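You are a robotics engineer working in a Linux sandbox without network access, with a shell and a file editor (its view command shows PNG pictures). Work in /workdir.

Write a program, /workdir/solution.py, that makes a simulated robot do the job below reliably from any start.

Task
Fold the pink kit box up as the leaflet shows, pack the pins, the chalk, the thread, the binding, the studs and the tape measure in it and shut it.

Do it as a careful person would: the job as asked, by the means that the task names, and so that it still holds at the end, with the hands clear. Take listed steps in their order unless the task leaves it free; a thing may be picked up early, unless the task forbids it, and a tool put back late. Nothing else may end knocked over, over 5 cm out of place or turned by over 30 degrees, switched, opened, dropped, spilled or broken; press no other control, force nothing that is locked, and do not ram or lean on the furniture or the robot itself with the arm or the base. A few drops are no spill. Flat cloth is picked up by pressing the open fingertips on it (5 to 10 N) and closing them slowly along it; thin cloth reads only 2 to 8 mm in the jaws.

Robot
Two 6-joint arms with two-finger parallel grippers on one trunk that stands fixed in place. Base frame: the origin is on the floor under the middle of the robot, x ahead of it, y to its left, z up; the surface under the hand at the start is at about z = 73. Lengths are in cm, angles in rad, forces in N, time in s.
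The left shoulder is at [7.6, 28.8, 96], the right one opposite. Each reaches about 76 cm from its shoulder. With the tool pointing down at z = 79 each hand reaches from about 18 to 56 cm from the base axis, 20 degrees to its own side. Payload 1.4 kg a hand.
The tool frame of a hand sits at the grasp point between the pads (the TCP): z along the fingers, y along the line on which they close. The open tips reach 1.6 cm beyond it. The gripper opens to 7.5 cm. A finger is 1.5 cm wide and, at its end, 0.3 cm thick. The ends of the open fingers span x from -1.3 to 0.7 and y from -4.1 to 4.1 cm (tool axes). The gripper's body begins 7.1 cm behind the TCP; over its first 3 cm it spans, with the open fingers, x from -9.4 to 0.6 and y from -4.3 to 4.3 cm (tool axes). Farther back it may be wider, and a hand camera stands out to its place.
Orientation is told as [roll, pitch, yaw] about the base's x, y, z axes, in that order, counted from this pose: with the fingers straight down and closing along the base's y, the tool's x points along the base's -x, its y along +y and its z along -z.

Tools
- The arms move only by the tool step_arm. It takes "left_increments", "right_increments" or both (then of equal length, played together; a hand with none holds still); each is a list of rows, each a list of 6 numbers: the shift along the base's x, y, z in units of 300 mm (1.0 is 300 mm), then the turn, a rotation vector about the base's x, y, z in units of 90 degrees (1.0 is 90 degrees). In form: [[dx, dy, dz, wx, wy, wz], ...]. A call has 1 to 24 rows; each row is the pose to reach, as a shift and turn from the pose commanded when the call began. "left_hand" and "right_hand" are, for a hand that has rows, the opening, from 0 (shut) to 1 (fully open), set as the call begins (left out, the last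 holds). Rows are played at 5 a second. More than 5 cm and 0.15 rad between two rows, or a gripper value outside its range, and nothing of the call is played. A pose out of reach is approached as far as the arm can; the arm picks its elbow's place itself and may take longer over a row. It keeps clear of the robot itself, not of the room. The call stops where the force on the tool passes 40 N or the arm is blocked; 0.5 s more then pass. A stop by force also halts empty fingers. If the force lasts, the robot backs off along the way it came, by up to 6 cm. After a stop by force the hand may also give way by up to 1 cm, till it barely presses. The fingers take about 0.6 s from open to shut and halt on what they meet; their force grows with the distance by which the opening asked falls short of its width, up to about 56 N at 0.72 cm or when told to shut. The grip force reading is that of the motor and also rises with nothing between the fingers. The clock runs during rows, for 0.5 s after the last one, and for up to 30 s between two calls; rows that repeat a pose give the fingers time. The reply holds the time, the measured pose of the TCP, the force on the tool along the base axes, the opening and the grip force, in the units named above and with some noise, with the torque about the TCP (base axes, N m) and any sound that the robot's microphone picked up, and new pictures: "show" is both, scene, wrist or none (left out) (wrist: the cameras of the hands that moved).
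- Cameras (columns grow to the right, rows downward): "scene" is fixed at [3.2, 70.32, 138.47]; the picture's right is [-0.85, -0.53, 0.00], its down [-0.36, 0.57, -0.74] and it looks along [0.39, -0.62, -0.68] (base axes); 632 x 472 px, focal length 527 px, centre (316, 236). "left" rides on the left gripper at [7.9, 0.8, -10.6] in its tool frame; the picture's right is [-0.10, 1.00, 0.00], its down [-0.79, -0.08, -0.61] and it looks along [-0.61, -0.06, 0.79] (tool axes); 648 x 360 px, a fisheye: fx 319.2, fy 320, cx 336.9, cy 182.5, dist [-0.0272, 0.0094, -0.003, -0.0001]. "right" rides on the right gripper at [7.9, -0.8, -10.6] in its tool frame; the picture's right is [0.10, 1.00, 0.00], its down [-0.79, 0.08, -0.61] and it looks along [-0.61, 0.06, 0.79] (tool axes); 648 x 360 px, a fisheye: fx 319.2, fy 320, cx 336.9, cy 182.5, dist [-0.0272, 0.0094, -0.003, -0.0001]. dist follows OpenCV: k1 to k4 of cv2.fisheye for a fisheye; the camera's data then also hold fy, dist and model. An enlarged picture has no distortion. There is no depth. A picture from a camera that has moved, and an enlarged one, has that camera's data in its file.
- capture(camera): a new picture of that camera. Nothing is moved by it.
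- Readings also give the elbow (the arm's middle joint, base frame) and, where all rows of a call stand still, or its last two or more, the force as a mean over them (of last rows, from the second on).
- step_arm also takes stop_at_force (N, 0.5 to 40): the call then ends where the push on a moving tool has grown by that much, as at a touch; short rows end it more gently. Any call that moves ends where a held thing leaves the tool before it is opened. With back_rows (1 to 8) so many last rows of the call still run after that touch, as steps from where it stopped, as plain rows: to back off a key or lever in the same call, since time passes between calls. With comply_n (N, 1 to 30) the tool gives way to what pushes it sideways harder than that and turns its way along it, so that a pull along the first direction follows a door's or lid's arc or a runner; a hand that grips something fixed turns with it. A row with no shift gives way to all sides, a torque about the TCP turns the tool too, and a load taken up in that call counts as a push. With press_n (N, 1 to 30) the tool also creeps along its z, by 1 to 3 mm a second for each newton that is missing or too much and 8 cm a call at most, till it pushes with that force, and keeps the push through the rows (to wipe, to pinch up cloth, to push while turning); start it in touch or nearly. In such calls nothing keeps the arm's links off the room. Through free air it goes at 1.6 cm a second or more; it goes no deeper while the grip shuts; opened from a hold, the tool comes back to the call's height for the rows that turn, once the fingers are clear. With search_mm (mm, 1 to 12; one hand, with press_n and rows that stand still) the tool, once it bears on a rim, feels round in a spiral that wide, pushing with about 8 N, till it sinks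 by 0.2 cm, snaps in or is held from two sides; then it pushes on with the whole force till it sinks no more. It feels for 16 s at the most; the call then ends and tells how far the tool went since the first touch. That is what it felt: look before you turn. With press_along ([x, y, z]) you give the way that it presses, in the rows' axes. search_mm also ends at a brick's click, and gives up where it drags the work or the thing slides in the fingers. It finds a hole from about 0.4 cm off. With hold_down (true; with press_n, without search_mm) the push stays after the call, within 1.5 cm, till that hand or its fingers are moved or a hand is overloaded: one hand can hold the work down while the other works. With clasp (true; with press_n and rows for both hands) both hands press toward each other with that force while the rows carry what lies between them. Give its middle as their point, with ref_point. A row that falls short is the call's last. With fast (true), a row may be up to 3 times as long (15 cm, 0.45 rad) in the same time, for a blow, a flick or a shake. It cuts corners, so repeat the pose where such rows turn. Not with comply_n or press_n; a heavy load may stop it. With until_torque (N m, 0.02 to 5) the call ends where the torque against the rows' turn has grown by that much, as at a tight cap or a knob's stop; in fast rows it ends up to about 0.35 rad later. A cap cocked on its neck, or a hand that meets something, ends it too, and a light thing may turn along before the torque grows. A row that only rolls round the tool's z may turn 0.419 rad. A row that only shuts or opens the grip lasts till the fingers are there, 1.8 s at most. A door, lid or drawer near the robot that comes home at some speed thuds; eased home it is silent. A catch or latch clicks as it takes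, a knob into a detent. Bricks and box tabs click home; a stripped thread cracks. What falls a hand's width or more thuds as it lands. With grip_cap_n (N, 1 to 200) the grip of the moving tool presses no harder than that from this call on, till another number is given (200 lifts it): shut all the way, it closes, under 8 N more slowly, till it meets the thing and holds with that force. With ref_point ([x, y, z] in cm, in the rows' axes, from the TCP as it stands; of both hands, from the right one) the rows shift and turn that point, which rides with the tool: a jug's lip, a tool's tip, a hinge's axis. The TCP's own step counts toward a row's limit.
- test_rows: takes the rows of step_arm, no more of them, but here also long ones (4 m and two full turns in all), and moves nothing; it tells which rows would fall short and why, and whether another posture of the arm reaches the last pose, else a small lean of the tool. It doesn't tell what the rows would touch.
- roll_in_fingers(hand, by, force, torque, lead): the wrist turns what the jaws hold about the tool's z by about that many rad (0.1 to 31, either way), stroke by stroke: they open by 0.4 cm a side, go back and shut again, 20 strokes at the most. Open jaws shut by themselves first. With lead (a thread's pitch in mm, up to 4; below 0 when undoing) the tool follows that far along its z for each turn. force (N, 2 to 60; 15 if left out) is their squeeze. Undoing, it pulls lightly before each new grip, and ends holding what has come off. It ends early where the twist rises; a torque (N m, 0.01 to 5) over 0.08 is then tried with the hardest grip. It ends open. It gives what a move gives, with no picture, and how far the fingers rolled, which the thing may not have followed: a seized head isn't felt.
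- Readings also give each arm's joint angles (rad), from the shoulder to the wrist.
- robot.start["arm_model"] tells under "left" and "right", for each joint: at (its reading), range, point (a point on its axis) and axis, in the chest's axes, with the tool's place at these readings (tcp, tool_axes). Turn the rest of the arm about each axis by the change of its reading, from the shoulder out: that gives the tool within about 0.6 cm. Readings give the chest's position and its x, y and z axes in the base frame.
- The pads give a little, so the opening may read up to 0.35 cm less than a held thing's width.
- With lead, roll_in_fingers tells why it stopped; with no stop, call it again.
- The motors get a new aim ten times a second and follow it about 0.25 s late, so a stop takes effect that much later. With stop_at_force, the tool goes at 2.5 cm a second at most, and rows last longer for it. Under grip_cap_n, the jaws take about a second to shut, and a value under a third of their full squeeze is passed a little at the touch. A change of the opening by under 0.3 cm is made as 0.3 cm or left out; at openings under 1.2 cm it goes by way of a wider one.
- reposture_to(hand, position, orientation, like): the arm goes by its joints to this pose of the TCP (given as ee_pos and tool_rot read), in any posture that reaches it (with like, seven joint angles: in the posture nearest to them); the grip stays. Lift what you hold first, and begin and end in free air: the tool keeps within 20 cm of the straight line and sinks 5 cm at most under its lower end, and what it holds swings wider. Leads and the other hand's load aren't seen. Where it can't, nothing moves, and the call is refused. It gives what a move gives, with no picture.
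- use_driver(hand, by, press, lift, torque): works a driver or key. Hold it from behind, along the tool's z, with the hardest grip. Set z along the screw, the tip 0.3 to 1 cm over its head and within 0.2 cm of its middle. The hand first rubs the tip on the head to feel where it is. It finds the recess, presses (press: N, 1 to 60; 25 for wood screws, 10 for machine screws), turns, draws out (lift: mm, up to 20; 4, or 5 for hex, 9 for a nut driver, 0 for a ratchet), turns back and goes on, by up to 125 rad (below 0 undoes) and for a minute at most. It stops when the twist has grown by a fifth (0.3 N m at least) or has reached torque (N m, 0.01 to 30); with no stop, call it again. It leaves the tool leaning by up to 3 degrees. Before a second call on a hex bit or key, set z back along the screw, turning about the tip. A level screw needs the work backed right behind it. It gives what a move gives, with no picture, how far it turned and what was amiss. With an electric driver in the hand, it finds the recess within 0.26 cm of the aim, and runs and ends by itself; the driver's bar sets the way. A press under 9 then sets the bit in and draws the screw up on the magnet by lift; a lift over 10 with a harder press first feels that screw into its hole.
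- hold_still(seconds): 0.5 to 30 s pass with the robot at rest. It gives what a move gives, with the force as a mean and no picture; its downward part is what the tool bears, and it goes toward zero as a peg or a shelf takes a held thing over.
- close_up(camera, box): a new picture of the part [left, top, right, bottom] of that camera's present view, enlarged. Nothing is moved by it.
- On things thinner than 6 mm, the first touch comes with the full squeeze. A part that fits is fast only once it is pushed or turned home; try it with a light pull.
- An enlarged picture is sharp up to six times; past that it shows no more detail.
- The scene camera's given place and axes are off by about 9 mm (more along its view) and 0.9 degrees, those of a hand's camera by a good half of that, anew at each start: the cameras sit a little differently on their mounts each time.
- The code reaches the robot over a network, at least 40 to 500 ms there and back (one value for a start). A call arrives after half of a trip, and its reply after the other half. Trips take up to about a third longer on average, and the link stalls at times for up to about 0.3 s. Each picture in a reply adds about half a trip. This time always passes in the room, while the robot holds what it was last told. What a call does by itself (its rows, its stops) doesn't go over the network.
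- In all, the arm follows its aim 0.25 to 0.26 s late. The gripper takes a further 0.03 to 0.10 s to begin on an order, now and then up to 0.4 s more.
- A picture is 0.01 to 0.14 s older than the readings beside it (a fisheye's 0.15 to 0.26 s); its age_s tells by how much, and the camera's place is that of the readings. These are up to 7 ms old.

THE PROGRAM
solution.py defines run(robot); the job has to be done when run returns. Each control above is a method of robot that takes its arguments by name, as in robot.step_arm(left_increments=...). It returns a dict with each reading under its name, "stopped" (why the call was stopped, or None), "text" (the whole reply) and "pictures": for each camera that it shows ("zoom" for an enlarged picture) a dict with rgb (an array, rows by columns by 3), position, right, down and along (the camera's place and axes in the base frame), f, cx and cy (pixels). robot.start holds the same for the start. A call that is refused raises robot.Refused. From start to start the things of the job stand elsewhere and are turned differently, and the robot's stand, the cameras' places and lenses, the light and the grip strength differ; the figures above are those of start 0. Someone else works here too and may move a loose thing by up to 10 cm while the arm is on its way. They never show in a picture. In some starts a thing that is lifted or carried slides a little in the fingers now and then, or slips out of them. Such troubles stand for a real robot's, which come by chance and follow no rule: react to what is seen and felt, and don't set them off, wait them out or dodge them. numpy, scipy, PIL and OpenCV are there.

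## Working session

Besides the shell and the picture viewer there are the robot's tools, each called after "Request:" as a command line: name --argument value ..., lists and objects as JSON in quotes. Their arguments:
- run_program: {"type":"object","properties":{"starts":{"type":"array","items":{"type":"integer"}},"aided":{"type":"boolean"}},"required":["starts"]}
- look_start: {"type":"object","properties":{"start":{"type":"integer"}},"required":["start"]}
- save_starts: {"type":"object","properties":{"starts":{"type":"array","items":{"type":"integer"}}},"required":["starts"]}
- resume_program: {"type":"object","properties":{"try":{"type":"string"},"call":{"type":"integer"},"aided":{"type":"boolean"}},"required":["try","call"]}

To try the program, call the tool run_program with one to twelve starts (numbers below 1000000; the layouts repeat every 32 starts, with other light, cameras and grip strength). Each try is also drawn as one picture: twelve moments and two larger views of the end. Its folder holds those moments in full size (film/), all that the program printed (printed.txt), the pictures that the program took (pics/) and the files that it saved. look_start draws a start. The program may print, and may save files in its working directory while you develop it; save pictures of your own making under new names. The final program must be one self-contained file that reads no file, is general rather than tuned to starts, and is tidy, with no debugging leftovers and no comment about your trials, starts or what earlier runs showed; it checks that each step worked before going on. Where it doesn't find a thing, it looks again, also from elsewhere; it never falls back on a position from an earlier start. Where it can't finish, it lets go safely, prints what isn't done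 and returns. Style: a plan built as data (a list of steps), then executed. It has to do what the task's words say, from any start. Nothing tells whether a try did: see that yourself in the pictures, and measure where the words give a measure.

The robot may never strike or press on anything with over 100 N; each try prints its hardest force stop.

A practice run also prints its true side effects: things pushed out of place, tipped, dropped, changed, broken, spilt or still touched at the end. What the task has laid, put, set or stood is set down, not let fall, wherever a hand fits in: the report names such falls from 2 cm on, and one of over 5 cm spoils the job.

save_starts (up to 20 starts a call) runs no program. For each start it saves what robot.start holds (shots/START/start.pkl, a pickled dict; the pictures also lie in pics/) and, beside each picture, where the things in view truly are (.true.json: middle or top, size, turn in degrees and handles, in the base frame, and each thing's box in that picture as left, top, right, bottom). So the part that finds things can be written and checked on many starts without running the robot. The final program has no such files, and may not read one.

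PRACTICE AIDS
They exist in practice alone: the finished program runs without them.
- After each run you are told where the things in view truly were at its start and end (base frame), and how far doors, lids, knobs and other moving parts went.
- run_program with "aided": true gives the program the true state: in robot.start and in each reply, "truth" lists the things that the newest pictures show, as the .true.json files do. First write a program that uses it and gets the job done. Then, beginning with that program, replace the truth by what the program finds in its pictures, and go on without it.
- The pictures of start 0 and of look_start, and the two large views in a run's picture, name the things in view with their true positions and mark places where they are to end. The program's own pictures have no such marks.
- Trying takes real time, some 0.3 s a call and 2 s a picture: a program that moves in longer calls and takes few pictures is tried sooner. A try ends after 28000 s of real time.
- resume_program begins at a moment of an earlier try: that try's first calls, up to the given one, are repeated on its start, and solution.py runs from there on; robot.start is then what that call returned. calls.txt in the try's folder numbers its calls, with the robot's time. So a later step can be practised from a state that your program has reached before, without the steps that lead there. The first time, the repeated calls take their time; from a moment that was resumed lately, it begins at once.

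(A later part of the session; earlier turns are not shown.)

```bash
cd /workdir; ls; ls src; wc -l src/[a-k]_*.py; cat /tmp/f4.py
```

```text
bak
det
dev
geo.py
lk
ortho.py
pc
pics
pt
pv
pz
runs
shots
solution.py
src
start0
a_base.py
b_box.py
build.sh
c_eye.py
d_belief.py
dev.sh
e_room.py
f_rig.py
g_site.py
h_steps.py
i_pack.py
j_lid.py
k_plan.py
probe.py
sub.py
t_cal.py
t_cal2.py
t_col.py
t_fing.py
t_itc.py
t_kin.py
t_look.py
t_make.py
t_pics.py
t_plan.py
t_room.py
t_state.py
t_stuck.py
t_sync.py
z_dev.py
   248 src/a_base.py
   135 src/b_box.py
   124 src/c_eye.py
   257 src/d_belief.py
   170 src/e_room.py
   287 src/f_rig.py
   390 src/g_site.py
   311 src/h_steps.py
   249 src/i_pack.py
   220 src/j_lid.py
   220 src/k_plan.py
  2611 total
import pickle,glob,sys,numpy as np
for pat in sys.argv[1:]:
  for d in sorted(glob.glob(f'/workdir/runs/{pat}_start*')):
    try: f=open(d+'/looks.pkl','rb')
    except OSError: continue
    last={}; o=[]
    try:
        while 1:
            x=pickle.load(f)
            for n,t in x[5].items():
                if 'board' in n or 'leaflet' in n or ('kit box' not in n and n not in ('pins','chalk','thread','binding','studs','tape measure') and 'now' not in t):
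                    p=np.array([*t['centre'][:2],t['yaw']])
                    if n in last and (np.hypot(*(p-last[n])[:2])>.25 or abs(p-last[n])[2]>1.5): o.append(f"{n.split()[-1]}@{x[0]:.0f}:{(p-last[n]).round(1).tolist()}")
                    last[n]=p
    except EOFError: pass
    if o: print(d.split('/')[-1],*o)
```

```bash
cd /workdir; mkdir -p bak/095 && cp src/[a-k]_*.py src/z_dev.py bak/095/; sed -i "s/if 'board' in n or 'leaflet' in n or (/if 'centre' in t and ('board' in n or 'leaflet' in n or (/; s/and 'now' not in t):/and 'now' not in t)):/" /tmp/f4.py; python3 /tmp/f4.py 088 098 099 102 104 110; cat src/g_site.py
```

```text
088_start49 leaflet@1689:[2.0, -9.1, 6.0]
088_start51 board@1030:[0.3, -0.6, 0.0]
102_start100 leaflet@1826:[1.1, 1.8, 2.0]


# ---------------------------------------------------------------- hands on the card

@dataclass(frozen=True)
class Section:
    """An upright plane across a crease, in the box's frame: u runs outward from the origin, v up from the table.

    The jaws close within this plane, the camera is on one side of it, and the tool may be pitched out of it.
    """
    origin: tuple
    outward: tuple
    facing: int = 1
    pitch: float = 0

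    @classmethod
    def across(cls, crease, facing, pitch=0, along=0.0):
        """At a crease of the flat blank, shifted along it toward the camera's side."""
        panel = BLANK[crease]
        return cls(tuple(panel.hinge + along * facing * np.array(panel.outward)[::-1] * (-1, 1)), panel.outward, facing, pitch)

    def vector(self, uv):
        return np.array((*self.outward, 0.0)) * uv[0] + UP * uv[1]

    def tip(self, uv, tilt, off=0.0, force=(0, 0), bearing=None):
        """The wrist tilted outward, and at uv the point between the fingertips, or that off cm farther out.

        The force acts there too, unless bearing says how far out it does.
        """
        axes = axes_of(self.vector(-polar(90 - tilt)), self.facing * np.cross(UP, self.vector((1, 0)))) @ rot(Y, self.pitch)
        place = (*self.origin, 0) + self.vector(uv - off * polar(-tilt)) - TIP * axes[:, 2]
        outer = axes[:, 1] @ self.vector(polar(-tilt))
        return Aim(pose(place, axes), self.vector(force), np.array([0, outer * (off if bearing is None else bearing), TIP]))

    def grip(self, angle, radius, press=0):
        """Holding by its faces a flap that stands at this angle, and pressing its crease onto the table."""
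        aim = self.tip((0, CARD / 2) + radius * polar(angle), 90 - angle, force=(0, -press))
        return replace(aim, point=((*self.origin, 0) - aim.pose[:3, 3]) @ aim.pose[:3, :3])


@dataclass(frozen=True)
class Grasp:
    """The left hand taking a flap of this length, at rest at this angle, by its faces."""
    section: Section
    length: float
    rest: float

    @property
    def tilt(self):
        return float(np.clip(66 - self.rest, 0, 40))

    @property
    def overlap(self):
        lowest = 0.45 + 0.75 * abs(np.sin(np.radians(self.section.pitch)))
        return min(2.2, (self.length * polar(self.rest)[1] - lowest) / polar(self.tilt)[0])

    @property
    def radius(self):
        return self.length - self.overlap - 0.3 * min(1, abs(90 - self.tilt - self.rest) / 28)

    def scoop(self, out, width=3.3):
        """The outer finger reaching under the flap's edge, so far out from it."""
        tip = self.length * polar(self.rest) - self.overlap * polar(90 - self.tilt) + (0.15 + out, 0)
        return self.section.tip(tip, self.tilt, width / 2)

    def at(self, angle, press=0):
        return self.section.grip(angle, self.radius, press)

    def above(self):
        return self.scoop(1.1).backed(6)

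    def aims(self):
        return [self.above(), self.scoop(1.1), self.at(90 - self.tilt, 4)]

    def take(self, rig):
        """From above, close the jaws on the flap."""
        if self.overlap < 0.4:
            raise Trouble('the flap lies too flat')
        rig.follow('left', [self.scoop(1.1).backed(3)], pace=1.5, width=3.3, free=True)
        rig.follow('left', [self.scoop(1.1), self.scoop(0.1)], pace=0.7)
        rig.follow('left', [self.scoop(0.1, 1.5)], width=1.5, cap=40)
        rig.follow('left', [self.at(90 - self.tilt)], pace=0.6, width=0, rest=4)
        if not 0.05 < rig.width('left') < 0.7:
            raise Trouble('the flap is not between the jaws')

    def swing(self, rig, start, end):
        rig.follow('left', [self.at(angle, 5) for angle in np.linspace(start, end, int(abs(end - start) / 6) + 2)])

    def let_go(self, rig, angle, rest):
        """Open as far as the flap springs back from this angle, and draw off it."""
        rig.follow('left', [self.at(angle)], pace=0.8)
        rig.grip('left', max(3, 2 * self.length * abs(polar(angle - rest)[1]) + 1.2), rest=3)
        rig.follow('left', [self.at(angle).backed(6)], pace=2, rest=2)


PITCHES = 0, 10, -10, 20, -20, 30, -30


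# ---------------------------------------------------------------- where to work

EASY, FIT = 2.0, 0.7
# The share of an aim's force that must be reached; the right hand only holds down.
NEEDED = {'left': 1.0, 'right': 0.68}
LIFTED = 17


@dataclass(frozen=True)
class Way:
    """A way to do a step: its choice, the aims in the box's frame that the hands must reach, and its drawback.

    With points to hold, the right hand presses the box down at one of them, in a stance found for the purpose.
    With the poses of the card's panels, a wrist that comes low has to keep clear of them,
    and they have to keep out of the room that is wanted: balls (x, y, z, radius) in the base frame.
    """
    choice: object
    left: list = ()
    right: list = ()
    drawback: float = 0
    hold: list = ()
    stance: Aim = None
    card: np.ndarray = None
    room: list = ()


class Site(Rig):
    """The rig, with the means to judge where the box should lie and to bring it there."""

    def __init__(self, robot):
        super().__init__(robot)
        self.tries = Counter()

    def lenience(self, step):
        """The degrees by which a fold may fall short, once doing it again has not helped."""
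        return 3 * max(0, self.tries[step] - 1)

    def ease(self, hand, aim):
        """How comfortably an arm takes up each of a stack of aims; below 0 it cannot."""
        errors = self.belief.x[SLOT[hand]]

        def gap_as_read(q):
            return trunk_gap(hand, twisted(chain(hand, q)[0], np.r_[-errors[10:13], 0, 0, 0]))

        q = joints(hand, aim.pose) - errors[:6]
        ease = 10 * joint_room(q)
        near = ease > 0
        aim = replace(aim, pose=aim.pose[near], force=np.broadcast_to(aim.force, (len(near), 3))[near])
        limits = [ease[near], gap_as_read(q[near]) - 0.8, self.room_gap(balls(hand, aim.pose), BALLS[:, 3]) + 1]
        if aim.force.any():
            q, lean = aim.leaning(hand)
            limits += [10 * joint_room(q - errors[:6]) + 0.7, gap_as_read(q - errors[:6]) - 0.3, MAX_LEAN + 0.7 - NEEDED[hand] * lean]
        ease[near] = np.min(limits, 0)
        return ease

    def wrist_ease(self, hand, T, frames, card):
        """How well the wrist's motor clears the table, the surroundings and the card, with the box at each of the frames."""
        motor = motor_balls(hand, *chain(hand, joints(hand, T))[1:])
        local = carried(np.linalg.inv(frames), motor)
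        gaps = np.minimum(card_gap(card, local), local[..., 2]).min(-1) - MOTOR
        return np.minimum(gaps - 0.5, self.room_gap(motor, MOTOR))

    def rate(self, way, frames, bar=0):
        """The least ease along a way, for the box lying at each of the frames; exact only where above the bar."""
        rating = np.full(len(frames), EASY)
        if len(way.hold):
            rating = np.minimum(rating, (68 - norm((carried(frames, way.hold) - SHOULDER['right'])[..., :2]).min(-1)) / 4)
        if len(way.room):
            rating = np.minimum(rating, (card_gap(way.card, carried(np.linalg.inv(frames), way.room[:, :3])) - way.room[:, 3]).min(-1))
        for hand in HANDS:
            for aim in getattr(way, hand)[::-1]:
                alive = rating > bar
                if alive.any():
                    rating[alive] = np.minimum(rating[alive], self.ease(hand, aim.within(frames[alive])))
                    if way.card is not None and aim.pose[2, 2] > -0.75:
                        alive = rating > bar
                        rating[alive] = np.minimum(rating[alive], self.wrist_ease(hand, frames[alive] @ aim.pose, frames[alive], way.card))
        return rating

    def rate_best(self, ways, frames):
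        """For each of the frames, the rating of the best of these ways, less its drawback; 0 if none will do."""
        best = np.zeros(len(frames))
        for way in ways:
            best = np.maximum(best, (1 - way.drawback) * self.rate(way, frames, best / (1 - way.drawback)))
        return best

    def find_stance(self, way, angles, frame):
        """How well the right hand can hold the box down clear of the card and the left arm, and the aim for it."""
        which, swing, tilt, roll = np.array(list(product(range(len(way.hold)), range(-60, 61, 20), range(10, 60, 9),
                                                         range(-120, 121, 30)))).T
        tips = carried(frame, way.hold)[which]
        ahead = tips - SHOULDER['right']
        ahead = np.c_[polar(np.degrees(np.arctan2(ahead[:, 1], ahead[:, 0])) + swing), 0 * swing]
        axes = axes_of(ahead * polar(tilt)[:, 1:] - UP * polar(tilt)[:, :1], -ahead) @ rot(UP, roll[:, None])
        aim = Aim(pose(tips - TIP * axes[..., 2], axes), -14 * UP)
        rating = np.minimum(self.ease('right', aim), self.ease('right', aim.shifted(8 * UP)))
        for refused in self.refused:
            rating[norm(balls('right', aim.pose) - balls('right', refused)).max(-1) < 5] = 0
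        alive = np.flatnonzero(rating > 0)
        poses = np.linalg.inv(frame) @ aim.pose
        rating[alive] = np.minimum(rating[alive], 1.3 * (body_gap(poses[alive], angles, 0) - 0.5))
        gap = np.where(rating > 0, 6.0, 0)
        for left in way.left:
            alive = np.flatnonzero(gap > 0)
            pressing = chain('right', replace(aim, pose=aim.pose[alive]).command('right'))[0]
            gap[alive] = np.minimum(gap[alive], arms_gap('right', np.array([aim.pose[alive], pressing]), frame @ left.pose).min(0))
        rating = np.minimum(rating, gap / 2)
        best = np.argmax(np.minimum(rating, 1.3) + gap / 8 - tilt / 200 - 0.03 * which - 9 * (rating <= 0))
        return rating[best], Aim(poses[best])

    def choose(self, ways, frame):
        """The best of these ways for the box lying there, and its rating."""
        rated = [((1 - way.drawback) * self.rate(way, frame[None])[0], way) for way in ways]
        best = 0, None
        for rating, way in sorted(rated, key=lambda pair: -pair[0])[:3]:
            if rating > best[0] and len(way.hold):
                ease, stance = self.find_stance(way, self.belief.angles, frame)
                rating, way = min(rating, ease), replace(way, stance=stance)
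            if rating > best[0]:
                best = rating, way
        return best

    def leeway(self, spots):
        """For the box at each of the spots: its gap to the surroundings, or its want of support."""
        rim = rim_points(fold(self.belief.angles))
        hull = cv2.convexHull(rim[:, :2].astype(np.float32))[:, 0]
        outline = np.r_[rim[::20], np.c_[hull, 0 * hull[:, 0]]]
        floor = np.c_[np.r_[[(0, 0)], BLANK['floor'].outline], np.zeros(5)]
        strays = [norm(PLANE[..., :2] - spot[:2]) - 5 for name, (spot, foot) in self.things.items() if not foot and name not in self.packed]
        clear = np.min([self.room.to_board, self.room.to_tall, norm(PLANE[..., :2]) - 14, *strays], 0)
        return np.concatenate([np.minimum(lookup(clear, carried(frames, outline)).min(-1),
                                          (lookup(self.room.to_edge, carried(frames, floor)) - (7, -3, -3, -3, -3)).min(-1))
                               for frames in map(lying, np.array_split(spots, 40))])

    def approach(self, hand, aim, width, way):
        """Fly to an aim over the box and look from there; follow the box if it has moved."""
        if not self.arms[OTHER[hand]].aim.force.any():
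            self.park(OTHER[hand])
        for _ in range(3):
            self.fly(hand, aim.within(self.frame).pose, width, floor=3)
            shift = self.look(hand)
            if shift > 1 and self.rate(way, self.frame[None])[0] <= 0:
                raise Trouble('the box has moved out of reach')
            if shift < 2:
                return
        raise Trouble('the box does not lie still')

    def hold_down(self, way, force):
        """Press the box onto the table with the right hand's shut fingers."""
        self.approach('right', way.stance.shifted(8 * UP), 0, way)
        self.follow('right', [way.stance.shifted(3 * UP), way.stance.shifted(1.8 * UP)], pace=1.8, free=True)
        try:
            self.follow('right', [way.stance, replace(way.stance, force=-force * UP)], pace=0.5)
        except Halted:
            if norm((self.local('right') - way.stance.pose)[:3, 3]) > 3:
                raise
            self.move('right', [Aim(self.tool('right'), -0.75 * force * UP)], pace=0.5)

    def rehearse(self, way):
        """Ask the robot whether the left arm can go this way beside the right one."""
        aims = [replace(aim, pose=self.belief.read_tool('left', aim.pose)) for aim in (aim.within(self.frame) for aim in way.left)]
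        commands = np.array([chain('left', aim.command('left'))[0] for aim in aims])
        if 'other arm' in self.call('test_rows', left_increments=as_rows(self.arms['left'].command, commands))['text']:
            raise Trouble('the arms would meet')

    def lift_holder(self, way):
        """Lift the right hand off the card, as high as the left arm leaves room for."""
        aims = [way.stance.shifted(height * UP) for height in range(3, 9)]
        clear = arms_gap('right', self.frame @ stacked(aims[1:]), self.tool('left')) > 3
        self.follow('right', [way.stance, aims[clear.cumprod().sum()]], pace=2)

    def handles(self):
        """The ways to move the box: by a side that stands up, or else by the fingertips pressed on its floor."""
        angles, ways = self.belief.angles, []
        for side, facing, pitch in product(('left side', 'right side'), (1, -1), PITCHES):
            grasp = Grasp(Section.across(side, facing, pitch, 1), WALL, angles[side])
            if grasp.rest > LIFTED and body_gap(grasp.at(90).pose, angles, CARD, [side]) > 0.6:
                ways.append(Way((side, grasp), [grasp.at(90).backed(6), grasp.at(90)], drawback=abs(pitch) / 100))
        if max(angles['left side'], angles['right side']) < 45:
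            for y, turn in product((-5, 5), range(0, 360, 90)):
                drag = Section((0, y), tuple(polar(turn))).tip((0, CARD), 0, force=(0, -9))
                ways.append(Way(None, [drag.shifted(7 * UP), drag], drawback=0.5))
        return ways

    def routes(self, handles):
        """A grid of free spots, and the cheapest route to each: nodes count the spots unheld, then held by each handle."""
        here = self.belief.spot
        offsets = np.stack(np.meshgrid(np.arange(-40, 41, 2), np.arange(-60, 61, 2), np.arange(-180, 180, 6), indexing='ij'), -1)
        spots, away = here + offsets, norm(offsets * (1, 1, 0.4))
        inside = (away == 0) | (spots[..., 0] > 18) & (norm(spots[..., :2] - SHOULDER['left'][:2]) < 66)
        leeway = np.full(inside.shape, -np.inf)
        leeway[inside] = self.leeway(spots[inside])
        free = leeway > np.minimum(1.0, leeway[away == 0] - 0.8 + 0.15 * away)
        index = np.where(free, np.cumsum(free).reshape(free.shape) - 1, -1)
        spots, leeway, frames, count, start = spots[free], leeway[free], lying(spots[free]), free.sum(), index[away == 0][0]

        def links(starts, ends, efforts):
            return sparse.csr_matrix((efforts * np.ones(len(starts)), (starts, ends)), (count, count))

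        moves = [m for m in product((-1, 0, 1), repeat=3) if m > (0, 0, 0)]
        padded = np.pad(np.pad(index, ((1, 1), (1, 1), (0, 0)), constant_values=-1), ((0, 0), (0, 0), (1, 1)), 'wrap')
        pairs = [np.c_[np.arange(count), np.roll(padded, np.negative(m), (0, 1, 2))[1:-1, 1:-1, 1:-1][free],
                       np.full(count, round(10 * norm(np.array(m) * (2, 2, 1.5))))] for m in moves]
        a, b, length = np.concatenate([pair[pair[:, 1] >= 0] for pair in pairs], dtype=np.int32).T
        blocks = [[links([], [], 0)] * (len(handles) + 1) for _ in range(len(handles) + 1)]
        for layer, way in enumerate(handles, 1):
            ease = self.rate(way, frames)
            strain = 1 + 2 * way.drawback + 2 * np.maximum(0, 2.5 - leeway) + np.maximum(0, 1.5 - ease)
            ok = (ease[a] > 0.4) & (ease[b] > 0.4) & (bool(way.choice) | (spots[a, 2] == spots[b, 2]))
            stops = np.flatnonzero(ease > 0.4)
            takes = stops[self.rate(Way(None, way.choice[1].aims() if way.choice else []), frames[stops]) > 0.25]
            slides = links(a[ok], b[ok], length[ok] / 40 * (strain[a[ok]] + strain[b[ok]]))
            blocks[layer][layer], blocks[layer][0] = slides + slides.T, links(stops, stops, 1)
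            blocks[0][layer] = links(takes, takes, 60 if way.choice else 120)
        cost, came = dijkstra(sparse.bmat(blocks, 'csr'), indices=start, return_predecessors=True)
        return spots, cost[:count] + 8 * np.maximum(0, 3 - leeway) + 20 * np.maximum(0, FRONT + 1 - spots[:, 0]), came

    def best_spot(self, spots, cost, steps):
        """The worth and number of the spot that suits the first of these steps, and as many of the next as may be."""
        frames, angles = lying(spots), self.belief.angles
        ways, alive = steps[0].ways(self, angles), np.flatnonzero(np.isfinite(cost))
        worth = np.full(len(spots), -np.inf)
        worth[alive] = -cost[alive]
        for k, step in enumerate(steps[:6]):
            rating = self.rate_best(step.ways(self, angles), frames[alive])
            worth[alive] += np.interp(rating, (0, FIT, EASY), (0, 70, 90)) if k else np.interp(rating, (0, FIT, EASY), (-600, 0, 90))
            worth[alive[rating <= 0]] -= 0 if k else np.inf
            alive, angles = alive[rating > 0.5 * FIT], {**angles, **step.outcome}
        best = -np.inf, None
        for _ in range(25):
            spot = worth.argmax()
            if worth[spot] <= best[0]:
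                break
            shortfall = self.rate_best(ways, frames[[spot]])[0] - self.choose(ways, frames[spot])[0]
            if shortfall < self.rate_best(ways, frames[[spot]])[0] and worth[spot] - 150 * shortfall > best[0]:
                best = worth[spot] - 150 * shortfall, spot
            worth[norm(np.c_[spots[:, :2] - spots[spot, :2], wrap(spots[:, 2] - spots[spot, 2]) / 3]) < 5] = -np.inf
        return best

    def first_leg(self, steps):
        """The handle and the spots for the first part of the way to a better place, or nothing if there is none."""
        handles = self.handles()
        spots, cost, came = self.routes(handles)
        nodes = [self.best_spot(spots, cost, steps)[1]]
        if nodes[0] is None:
            raise Trouble('there is no place at which it can be done')
        while came[nodes[-1]] >= 0:
            nodes.append(came[nodes[-1]])
        layers, places = np.divmod(nodes[-2::-1], len(spots))
        if len(layers):
            path = spots[places[:layers.argmin()]]
            path[:, 2] = np.unwrap(path[:, 2], period=360)
            path[1:-1] = (path[:-2] + path[1:-1] + path[2:]) / 3
            return handles[layers[0] - 1], path

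    def slide(self, handle, path):
        """Slide the box over the table through these spots."""
        planned = self.belief.spot.copy()
        side, grasp = handle.choice or (None, None)
        self.approach('left', grasp.above() if grasp else handle.left[0], 3.3 if grasp else 6, handle)
        shift = self.belief.spot - planned
        if norm(shift * (1, 1, 0.3)) > 2:
            return
        frames = lying(path + np.linspace(1, 0, len(path))[:, None] * shift)
        if grasp:
            grasp = replace(grasp, rest=self.belief.angles[side])
            grasp.take(self)
            grasp.swing(self, 90 - grasp.tilt, 90)
            self.move('left', [grasp.at(90, 0.5).within(T) for T in frames], pace=2)
            self.belief.expect_spot(path[-1])
            self.belief.expect({side: max(grasp.rest, 50)}, 4)
            grasp.let_go(self, 90, self.belief.angles[side])
        else:
            above, drag = handle.left
            self.follow('left', [drag.shifted(1.2 * UP), drag.shifted(0), drag], pace=0.5)
            pulls = 4 * unit(np.diff(frames[:, :3, 3], axis=0))
            self.move('left', [replace(drag.within(T), force=drag.force + pull) for T, pull in zip(frames[1:], pulls)], pace=1, rest=2)
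            self.belief.expect_spot(path[-1], 2)
            self.follow('left', [drag.shifted(0), above], pace=1.5)
        self.look('left', 'scene')

    def prepare(self, steps):
        """Bring the box to where the first of these steps can be done, and return the way to do it."""
        for _ in range(7):
            rating, way = self.choose(steps[0].ways(self, self.belief.angles), self.frame)
            leg = rating < FIT and self.first_leg(steps)
            if not leg:
                break
            self.slide(*leg)
        if way is None:
            raise Trouble('the box does not lie where it can be worked on')
        return way
```

```bash
cd /workdir; cat src/e_room.py; cat src/k_plan.py
```

```text
# ---------------------------------------------------------------- the table and what is on it

@dataclass(frozen=True)
class Thing:
    """Something to pack: its size, its colour as log_colour gives it, and its place in the box."""
    size: tuple
    round: bool
    colour: tuple
    slot: tuple

    def gap(self, spot, points):
        """How far points lie beside the thing when it is at this spot."""
        half = np.array(self.size[:2]) / 2
        rounding = half[0] * self.round
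        return box_distance(abs(carried(np.linalg.inv(lying(spot)), points)[:, :2]) - half + rounding) - rounding


THINGS = {
    'pins': Thing((5.4, 3.6, 1.8), False, (-0.35, 0.53), (-6.1, -3.2)),
    'chalk': Thing((5.0, 4.0, 1.7), False, (0.28, -1.25), (5.85, 3.7)),
    'thread': Thing((5.6, 3.8, 1.9), False, (-0.5, -0.53), (5.95, -3.2)),
    'binding': Thing((5.4, 3.4, 1.8), False, (0.48, 0.55), (-6.2, 3.7)),
    'studs': Thing((4.5, 4.5, 1.8), True, (-0.65, -0.02), (-0.1, -3.2)),
    'tape measure': Thing((4.8, 4.8, 1.8), True, (1.15, -0.12), (-0.3, 3.7))}
GREY = np.array([0.08, -0.06])
BOARD = 0.9
# Nearer to the robot than this the table may end, and a wooden floor is hard to tell from it.
FRONT = 28

CELL, CORNER = 0.5, np.array([-10.0, -70.0])
PLANE = np.stack(np.meshgrid(CORNER[0] + CELL * np.arange(220), CORNER[1] + CELL * np.arange(320), TABLE, indexing='ij'), -1)[:, :, 0]


def painted(polygons):
    """A map of the table's cells that lie in any of these convex polygons."""
    mask = np.zeros(PLANE.shape[:2], np.uint8)
    for polygon in polygons:
        cells = ((np.asarray(polygon)[:, :2] - CORNER) / CELL)[:, ::-1]
        cv2.fillConvexPoly(mask, cv2.convexHull(np.round(16 * cells).astype(np.int32)), 1, shift=4)
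    return mask > 0


def signed_distance(mask):
    return CELL * (ndimage.distance_transform_edt(~mask) - ndimage.distance_transform_edt(mask))


def grown(mask, by):
    """The mask widened by so many cm, or narrowed if that is negative."""
    return signed_distance(mask) <= by if mask.any() else mask


def lookup(chart, points):
    cells = np.moveaxis((points[..., :2] - CORNER) / CELL, -1, 0)
    return ndimage.map_coordinates(chart, cells, order=1, mode='nearest')


def outlines(frames):
    return [carried(T, [(*corner, 0) for corner in BLANK[name].outline]) for T, name in zip(frames, PANELS)]


def likely_spots(view, image, angles, near, count=4):
    """The spots at which the box, folded like this, best matches the pink in a picture."""
    evidence = np.nan_to_num(sample(image, view.project(PLANE)) - 0.5).astype(np.float32)
    middle = np.array(PLANE.shape[:2]) // 2
    matches = []
    for yaw in range(-180, 180, 4):
        shapes = [view.origin + (p - view.origin) * (view.origin[2] - TABLE) / (view.origin[2] - p[:, 2:])
                  for p in outlines(lying((*near, yaw)) @ fold(angles))]
        shadow = painted([p[:, :2] - near + PLANE[tuple(middle)][:2] for p in shapes]).astype(np.uint8)
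        kernel = (shadow - 0.5 * (cv2.dilate(shadow, np.ones((9, 9))) - shadow)).astype(np.float32)
        scores = cv2.filter2D(evidence, -1, kernel, borderType=cv2.BORDER_CONSTANT)
        matches.append((scores.max(), *PLANE[np.unravel_index(scores.argmax(), scores.shape)][:2], yaw))
    spots = []
    for _, *spot in sorted(matches, reverse=True):
        if all(abs(wrap(spot[2] - other[2])) > 20 for other in spots):
            spots.append(np.array(spot))
    return spots[:count]


def thing_corners(thing, spot, foot):
    rim = polar(np.arange(0, 360, 15)) if thing.round else np.array([(1, 1), (1, -1), (-1, -1), (-1, 1)])
    return carried(lying(spot), [(*xy, foot + z) for xy in rim * thing.size[:2] / 2 for z in (0, thing.size[2])])


def patches_of(rgb, thing):
    """The pixels of the largest patches of a thing's colour; first where it is full, then also where glare pales it."""
    *colours, bright = log_colour(rgb)
    colours, hue = np.stack(colours, -1) - GREY, thing.colour - GREY
    strength, aside = colours @ hue / (hue @ hue), abs(colours @ (unit(hue)[::-1] * (1, -1)))
    shaded_pink = (colours[..., 0] > 0.3) & (abs(colours[..., 1]) < 0.2) & ((colours[..., 0] < 0.75) | (bright < 4.2))
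    for core, rim, spread in ((0.62, 0.48, 12), (0.52, 0.33, 90)):
        mask = ndimage.binary_opening((strength > core) & (aside < 0.17) & ~shaded_pink, np.ones((2, 2)))
        mask = ndimage.binary_dilation(mask, iterations=spread, mask=(strength > rim) & (aside < 0.24) & ~shaded_pink)
        labels, count = ndimage.label(ndimage.binary_dilation(mask, iterations=3))
        for label in 1 + np.argsort(-np.bincount(labels[mask], minlength=count + 1)[1:])[:3]:
            yield np.argwhere(mask & (labels == label))[:, ::-1]


def find_thing(view, thing, foot_at):
    """Fit a thing to patches of its colour till one fits well; a list of (miss in cm, spot, height of its foot)."""
    ways, grid, fits = polar(np.arange(0, 360, 10)), PLANE[::2, ::2].reshape(-1, 3) + 2 * UP, []
    grid_pixels = view.project(grid)
    for pixels in patches_of(view.rgb, thing):
        if len(pixels) < 25 or not view.shows(pixels).all():
            continue
        extents = (pixels @ ways.T).max(0) + 0.5
        place = grid[norm(grid_pixels - (pixels.min(0) + pixels.max(0)) / 2).argmin()]
        if norm(place[:2]) > 80 or unit(view.origin - place)[2] < 0.35:
            continue
        foot, scale = foot_at(place), norm(place - view.origin) / view.focal[0]

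        def misses(spot):
            """The patch should reach as far as the whole thing, but its sides may be too dark to show their colour."""
            reach = view.project(thing_corners(thing, spot, foot)) @ ways.T - extents
            top, whole = reach[1::2].max(0), reach.max(0)
            return scale * (0.85 * (np.maximum(top, 0) + np.minimum(whole, 0)) + 0.15 * whole)

        fit = min((least_squares(misses, (*place[:2], yaw), loss='cauchy', f_scale=0.12, x_scale=(1, 1, 20), max_nfev=20)
                   for yaw in ((0,) if thing.round else (0, 45, 90, 135))), key=lambda fit: fit.cost)
        if norm(fit.x[:2] - place[:2]) < 4:
            fits.append((abs(fit.fun).mean(), fit.x, foot))
            if fits[-1][0] < 0.1:
                break
    return sorted(fits, key=lambda fit: fit[0])


class Room:
    """Maps of the table top, of the board on it, and of everything taller."""

    def __init__(self, sights, frames, places):
        card = painted(outlines(frames))
        wood, other = np.zeros((2, *card.shape), bool)
        for view, hidden in sights:
            bare, cluttered = self.read(view, hidden, card, wood)
            wood, other = wood | bare, other | cluttered
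        tray = painted([places] if len(places) else [])
        self.board = grown(grown(~wood & ~grown(card, 0.5) & grown(tray, 8), -2), 2) | grown(tray, 3)
        table = painted([PLANE[wood | self.board | painted(outlines(frames)[:1])]])
        before = np.logical_or.accumulate(table[::-1])[::-1] & ~np.logical_or.accumulate(grown(table, -3))
        tall = grown(grown((other | ~table) & ~wood & ~card & ~before & ~grown(self.board, 1), -1.5), 1.5)
        edge = tall & (PLANE[..., 0] < FRONT) & (abs(PLANE[..., 1]) < 42)
        tall = ndimage.binary_propagation(grown(tall & ~edge, -5), mask=tall & ~edge)
        self.to_edge = -signed_distance(table & ~np.logical_or.accumulate(edge[::-1])[::-1])
        self.to_unproven = -signed_distance(painted([PLANE[card | self.board]]))
        self.to_board = signed_distance(self.board)
        self.to_tall = signed_distance(tall)

    @staticmethod
    def read(view, hidden, card, known):
        """The cells that one picture shows to be bare table top, and those it shows to be something else."""
        pixels = view.project(PLANE)
        red, blue, bright = (sample(np.where(hidden, np.nan, layer), pixels) for layer in log_colour(view.rgb))
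        seen = (unit(view.origin - PLANE)[..., 2] > 0.4) & (bright > 4.6)
        around = (grown(card, 6) | known) & ~grown(card, 1)
        wooden = seen & around & (red > 0.1) & (red < 0.4) & (blue < -0.18)
        if wooden.sum() < 100:
            return np.zeros_like(card), np.zeros_like(card)
        alike = (abs(red - np.median(red[wooden])) < 0.07) & (abs(blue - np.median(blue[wooden])) < 0.085)
        labels, count = ndimage.label(grown(seen & alike & (np.hypot(*np.gradient(bright)) < 0.12), -1.5))
        far = (labels > 0) & (PLANE[..., 0] > FRONT)
        areas, beside, behind, old = (np.bincount(labels[mask], minlength=count + 1) for mask in (labels > 0, around, around & far, known))
        table = (areas > 0) & ((areas > 2000) & (beside > 50) | (old > areas / 2))
        return grown(table[labels] | far & (behind > 20)[labels], 2), (bright > 4.6) & ~alike

    def gap(self, middles, radii, load):
        """The gap between balls and the surroundings, with things of this height on the board."""
        over_board = np.maximum(lookup(self.to_board, middles), middles[..., 2] - TABLE - BOARD - load)
        return (np.minimum(lookup(self.to_tall, middles), over_board) - radii).min(-1)



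# ---------------------------------------------------------------- the job

class Bench(Site):
    """The site, with what is known of the things to pack."""

    def __init__(self, robot):
        super().__init__(robot)
        self.sights, self.load = [], None

    def foot_at(self, place):
        """The height above the table of what lies under a place."""
        if card_gap(self.belief.frames(), np.array([*place[:2], TABLE + CARD / 2])) < 0.1:
            return CARD
        return BOARD if self.room is None or lookup(self.room.to_board, place[None])[0] < 0 else 0

    def spot_thing(self, name, views, miss, within=14):
        """Note where these views show a thing, if any does; its yaw stays as near as it can to what it was."""
        fits = [fit for view in views for fit in find_thing(view, THINGS[name], self.foot_at)
                if fit[0] < miss and (name not in self.things or norm(fit[1][:2] - self.things[name][0][:2]) < within)]
        if not fits:
            return False
        _, spot, foot = min(fits, key=lambda fit: fit[0])
        yaw = self.things[name][0][2] if name in self.things else 0
        self.things[name] = np.array([*spot[:2], yaw if THINGS[name].round else yaw + wrap(2 * (spot[2] - yaw)) / 2]), foot
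        x, y, _ = carried(np.linalg.inv(self.frame), [(*spot[:2], TABLE)])[0]
        self.packed.pop(name, None)
        if abs(x) < 9.2 and abs(y) < 6.6:
            self.packed[name] = np.array([x, y, spot[2] - self.belief.spot[2]])
        return True

    def view(self, camera):
        shot = self.picture(camera)
        return self.belief.true_view(shot.view, shot.tool)

    def locate(self, name, hand, miss=0.3):
        """Measure where a thing and its near neighbours lie, and return whether the hand's camera shows it from where it is."""
        views = [self.view(hand)]
        if not self.spot_thing(name, views, miss):
            self.hunt(name)
            return False
        for other in THINGS:
            if other not in (name, *self.packed) and norm((self.things[other][0] - self.things[name][0])[:2]) < 8:
                self.spot_thing(other, views, 0.2)
        return True

    def hunt(self, name):
        """Look for a thing from above where it last was, then all over the table."""
        targets = [self.things[name][0][:2]] if name in self.things else []
        for target in targets + [(x, y) for y in (-20, 0, 20, -35, 35) for x in (52, 32)]:
            hand = 'right' if target[1] < 5 else 'left'
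            for _ in self.tour(hand, np.array(target), 1, (15,), 5):
                if self.spot_thing(name, [self.view(hand), self.view('scene')], 0.3, np.inf):
                    return
        raise Trouble(f'the {name} cannot be found')

    def viewpoints(self, hand, target, count, heights):
        """Poses, as unlike each other as may be, from which a hand's camera looks at a place on the table."""
        height, lean, azimuth, roll = np.array(list(product(heights, (0, 18, 36), range(0, 360, 45), range(0, 360, 30)))).T
        ahead = np.c_[polar(azimuth), 0 * azimuth]
        axes = axes_of(ahead * polar(lean)[:, 1:] - UP * polar(lean)[:, :1], -ahead) @ rot(UP, roll[:, None])
        eye, sight = axes @ (7.9, 0, -10.6), axes @ (-0.61, 0, 0.79)
        places = (*target, TABLE) - eye + sight * ((height + eye[:, 2]) / np.minimum(sight[:, 2], -0.1))[:, None]
        poses = pose(places, axes)[sight[:, 2] < -0.5]
        q = joints(hand, poses)
        poses = poses[(joint_room(q) > 0.15) & (abs(q[:, 0]) < 1.22) & (self.clearances(hand, poses).min(0) > 2.5)]
        chosen, q = [], joints(hand, poses)
        novelty = -poses[:, 2, :3] @ (-0.61, 0, 0.79)
        for _ in range(min(count, len(poses))):
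            chosen.append(novelty.argmax())
            novelty = norm(q[:, None] - q[chosen]).min(1)
        return poses[sorted(chosen, key=lambda k: q[k, 5])]

    def tour(self, hand, target, count, heights, floor):
        """Stop with the open hand at each viewpoint to which there is a free way."""
        self.park(OTHER[hand])
        for T in self.viewpoints(hand, target, count, heights):
            if self.flight(hand, T, floor)[0] > -1:
                self.fly(hand, T, JAWS, floor)
                yield

    def chart(self, *cameras):
        """Look at the box, and add the pictures to the map of the table and the things on it."""
        shots = [self.picture(camera) for camera in cameras]
        if not self.belief.spot.any():
            self.belief.expect_spot(self.search([self.belief], shots).belief.spot)
        self.see(shots)
        self.sights += [(self.belief.true_view(shot.view, shot.tool), shot.hidden) for shot in shots]
        for name in THINGS:
            self.spot_thing(name, [view for view, _ in self.sights[-len(shots):]], 0.2 if name in self.things else 0.5)
        self.room = Room(self.sights, self.belief.frames(), np.array([spot[:2] for spot, _ in self.things.values()]))

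    def survey(self):
        """Find everything, and learn the errors of the arms and cameras by viewing the flat blank from several sides."""
        for hand in HANDS:
            shot = self.picture(hand)
            self.belief.see_fingers(shot.view, shot.tool)
        self.chart('scene', *HANDS)
        for hand in HANDS:
            self.park(hand)
        self.chart('scene')
        for hand, y, count in (('right', 7, 4), ('left', -6, 3), ('left', 14, 3)):
            target = min(carried(self.frame, [(x, y + dy, 0) for x in (-6, 6) for dy in (-8, 8)])[:, :2],
                         key=lambda place: norm(place - SHOULDER[hand][:2]))
            for _ in self.tour(hand, target, count, (9, 13), 4):
                self.chart(hand)
        for name in THINGS:
            if name not in self.things:
                self.hunt(name)

    def find_again(self, doubts):
        """Look at the box from high up with each hand in turn, and find it wherever it is."""
        shots = [self.picture(hand) for hand in HANDS for _ in self.tour(hand, self.belief.spot[:2], 2, (24, 28), 15)]
        self.park('right')
        self.see(shots + [self.picture('scene')], doubts)

    def retreat(self):
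        """Put down what is carried, let go of the card and take both hands up and away, whichever can go first."""
        if self.load:
            self.load.put_back(self)
        for hand in 2 * HANDS:
            if not self.parked(hand):
                with suppress(Trouble):
                    here = Aim(self.tool(hand))
                    self.move(hand, [here], pace=2, width=max(3, self.width(hand) + 1), rest=2)
                    if self.clearances(hand, here.pose)[2:].min() < 2:
                        self.move(hand, [here.backed(4), here.backed(4).shifted(4 * UP)], pace=1.5)
                with suppress(Trouble):
                    self.park(hand)


def make_plan(first, second):
    """The leaflet's steps, then the packing, then the lid; first and second name the two sides."""
    on_lid = tuple(product((0, 6, -6), (13, 20, 4)))
    at_the_ends, on_flap = ((0, -3), (0, 26), (7, 22), (-7, 22), (5, -3), (-5, -3)), ((7, 30), (-7, 30))
    plan = []
    for side in (first, second):
        plan += [Prise(f'{side} side', 1.2), Fold(f'{side} side', 146, 76)]
    plan += [Ear(f'{side} front ear', on_lid, 16) for side in (first, second)]
    plan += [Prise('inner wall', 0.4, 37), RaiseFront(), RollOver()]
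    plan += [Ear(f'{side} back ear', at_the_ends + on_flap, 10) for side in (first, second)]
    for side in (first, second):
        plan += [Prise(f'{side} wing', 1.0), Fold(f'{side} wing', 156, 87)]
    plan += [Prise('lid flap', 1.0), Fold('lid flap', 102, 52)]
    # The back ears are checked once more while there is room in the box to overbend them.
    plan += [Ear(f'{side} back ear', at_the_ends, 10) for side in (first, second)]
    for name in THINGS:
        plan += [Fetch(name), Pack(name)]
    return plan + [SquareEars(), CreaseLid(), Shut()]


def prospect(rig, plan):
    """The worth of the best places at which to lift the plan's first side, and then to fold it."""
    trial, total = copy(rig), 0
    for k in (0, 1):
        spots, cost, _ = trial.routes(trial.handles())
        worth, spot = trial.best_spot(spots, cost, plan[k:2])
        if spot is None:
            return -np.inf
        total += worth
        trial.belief = trial.belief.supposing(plan[k].outcome)
        trial.belief.expect_spot(spots[spot])
    return total


def best_plan(rig):
    """The plan that begins with the side that is easier to get at; where neither is easy, more of the table is charted first."""
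    plans = make_plan('left', 'right'), make_plan('right', 'left')
    prospects = [prospect(rig, plan) for plan in plans]
    if max(prospects) < -500:
        for target in ((16, 45), (14, 65)):
            for _ in rig.tour('left', np.array(target), 2, (15, 20), 6):
                rig.chart('left', 'scene')
        prospects = [prospect(rig, plan) for plan in plans]
    return plans[np.argmax(prospects)]


def execute(rig, plan, at=0):
    """Do each step until it is seen to be done, going back to the one before if that has come undone."""
    while at < len(plan):
        step = plan[at]
        if step.done(rig):
            at += 1
        elif at and not plan[at - 1].done(rig):
            at -= 1
        elif rig.tries[step] == step.tries:
            return plan[at:]
        else:
            rig.tries[step] += 1
            rig.worked |= Counter(step.outcome)
            try:
                step.perform(rig, rig.prepare([later for later in plan[at:] if not later.done(rig)]))
            except Trouble as trouble:
                print(f'While {step}: {trouble}')
                recover(rig, step)
    return []


def recover(rig, step):
    for _ in range(3):
        try:
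            rig.retreat()
            rig.belief.loosen(0.7, 2, 4)
            rig.find_again(step.halfway)
            return
        except Trouble as trouble:
            print(f'While drawing back: {trouble}')


def run(robot):
    rig = Bench(robot)
    try:
        rig.survey()
        left = execute(rig, best_plan(rig))
    except Trouble as trouble:
        left = [f'everything ({trouble})']
    with suppress(Trouble):
        rig.retreat()
    print('Not done: ' + ', '.join(map(str, left)) if left else 'The box is folded, packed and shut.')
```

```bash
cd /workdir; src/dev.sh "DEV.update()"; python3 -m py_compile solution.py && tail -5 solution.py; cat src/dev.sh; df -h /workdir | tail -1; du -sh runs
```

```text
2747 ../solution.py
_straddle = Handling.straddle
def dev_straddle(self, rig, hold):
    p = _straddle(self, rig, hold); note(rig, ' rise', round((p.pose - self.pick(rig, hold).pose)[2, 3], 2), 'room', round(self.finger_room(rig, hold), 1), (rig.tool(hold.hand) - p.pose)[:3, 3].round(2).tolist()); return p
Handling.straddle = dev_straddle
DEV.update()
#!/bin/bash
# dev.sh "python lines" [RUN STATEPREFIX] : build with the overlay; with RUN, resume from a saved state (prints the call number)
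cd /workdir/src; echo "$1" > /tmp/cfg.py
if [ -n "$2" ]; then python3 - "$2" "$3" >> /tmp/cfg.py <<'PY'
import sys,glob,pickle,base64,zlib,re,numpy as np
d=glob.glob('/workdir/runs/'+sys.argv[1].replace('_','_start')+('' if '_' in sys.argv[1] else '*'))[0]; f=sorted(glob.glob(d+'/state_'+sys.argv[2]+'*'))[0]; s=pickle.load(open(f,'rb'))
s['room']={k:v.astype('f4') for k,v in s['room'].items()}
L=[l.split() for l in open(d+'/calls.txt') if 'hold_still' in l]; l=min(L,key=lambda l:abs(float(l[1])-s['time']))
print(d.split('/')[-1],f.split('/')[-1],'call',l,file=sys.stderr)
print("DEV['resume']=pickle.loads(zlib.decompress(base64.b64decode(%r)))"%base64.b64encode(zlib.compress(pickle.dumps(s))))
PY
fi
./build.sh z_dev.py /tmp/cfg.py
/dev/vda        252G   19G   63G  24% /
18G	runs
```

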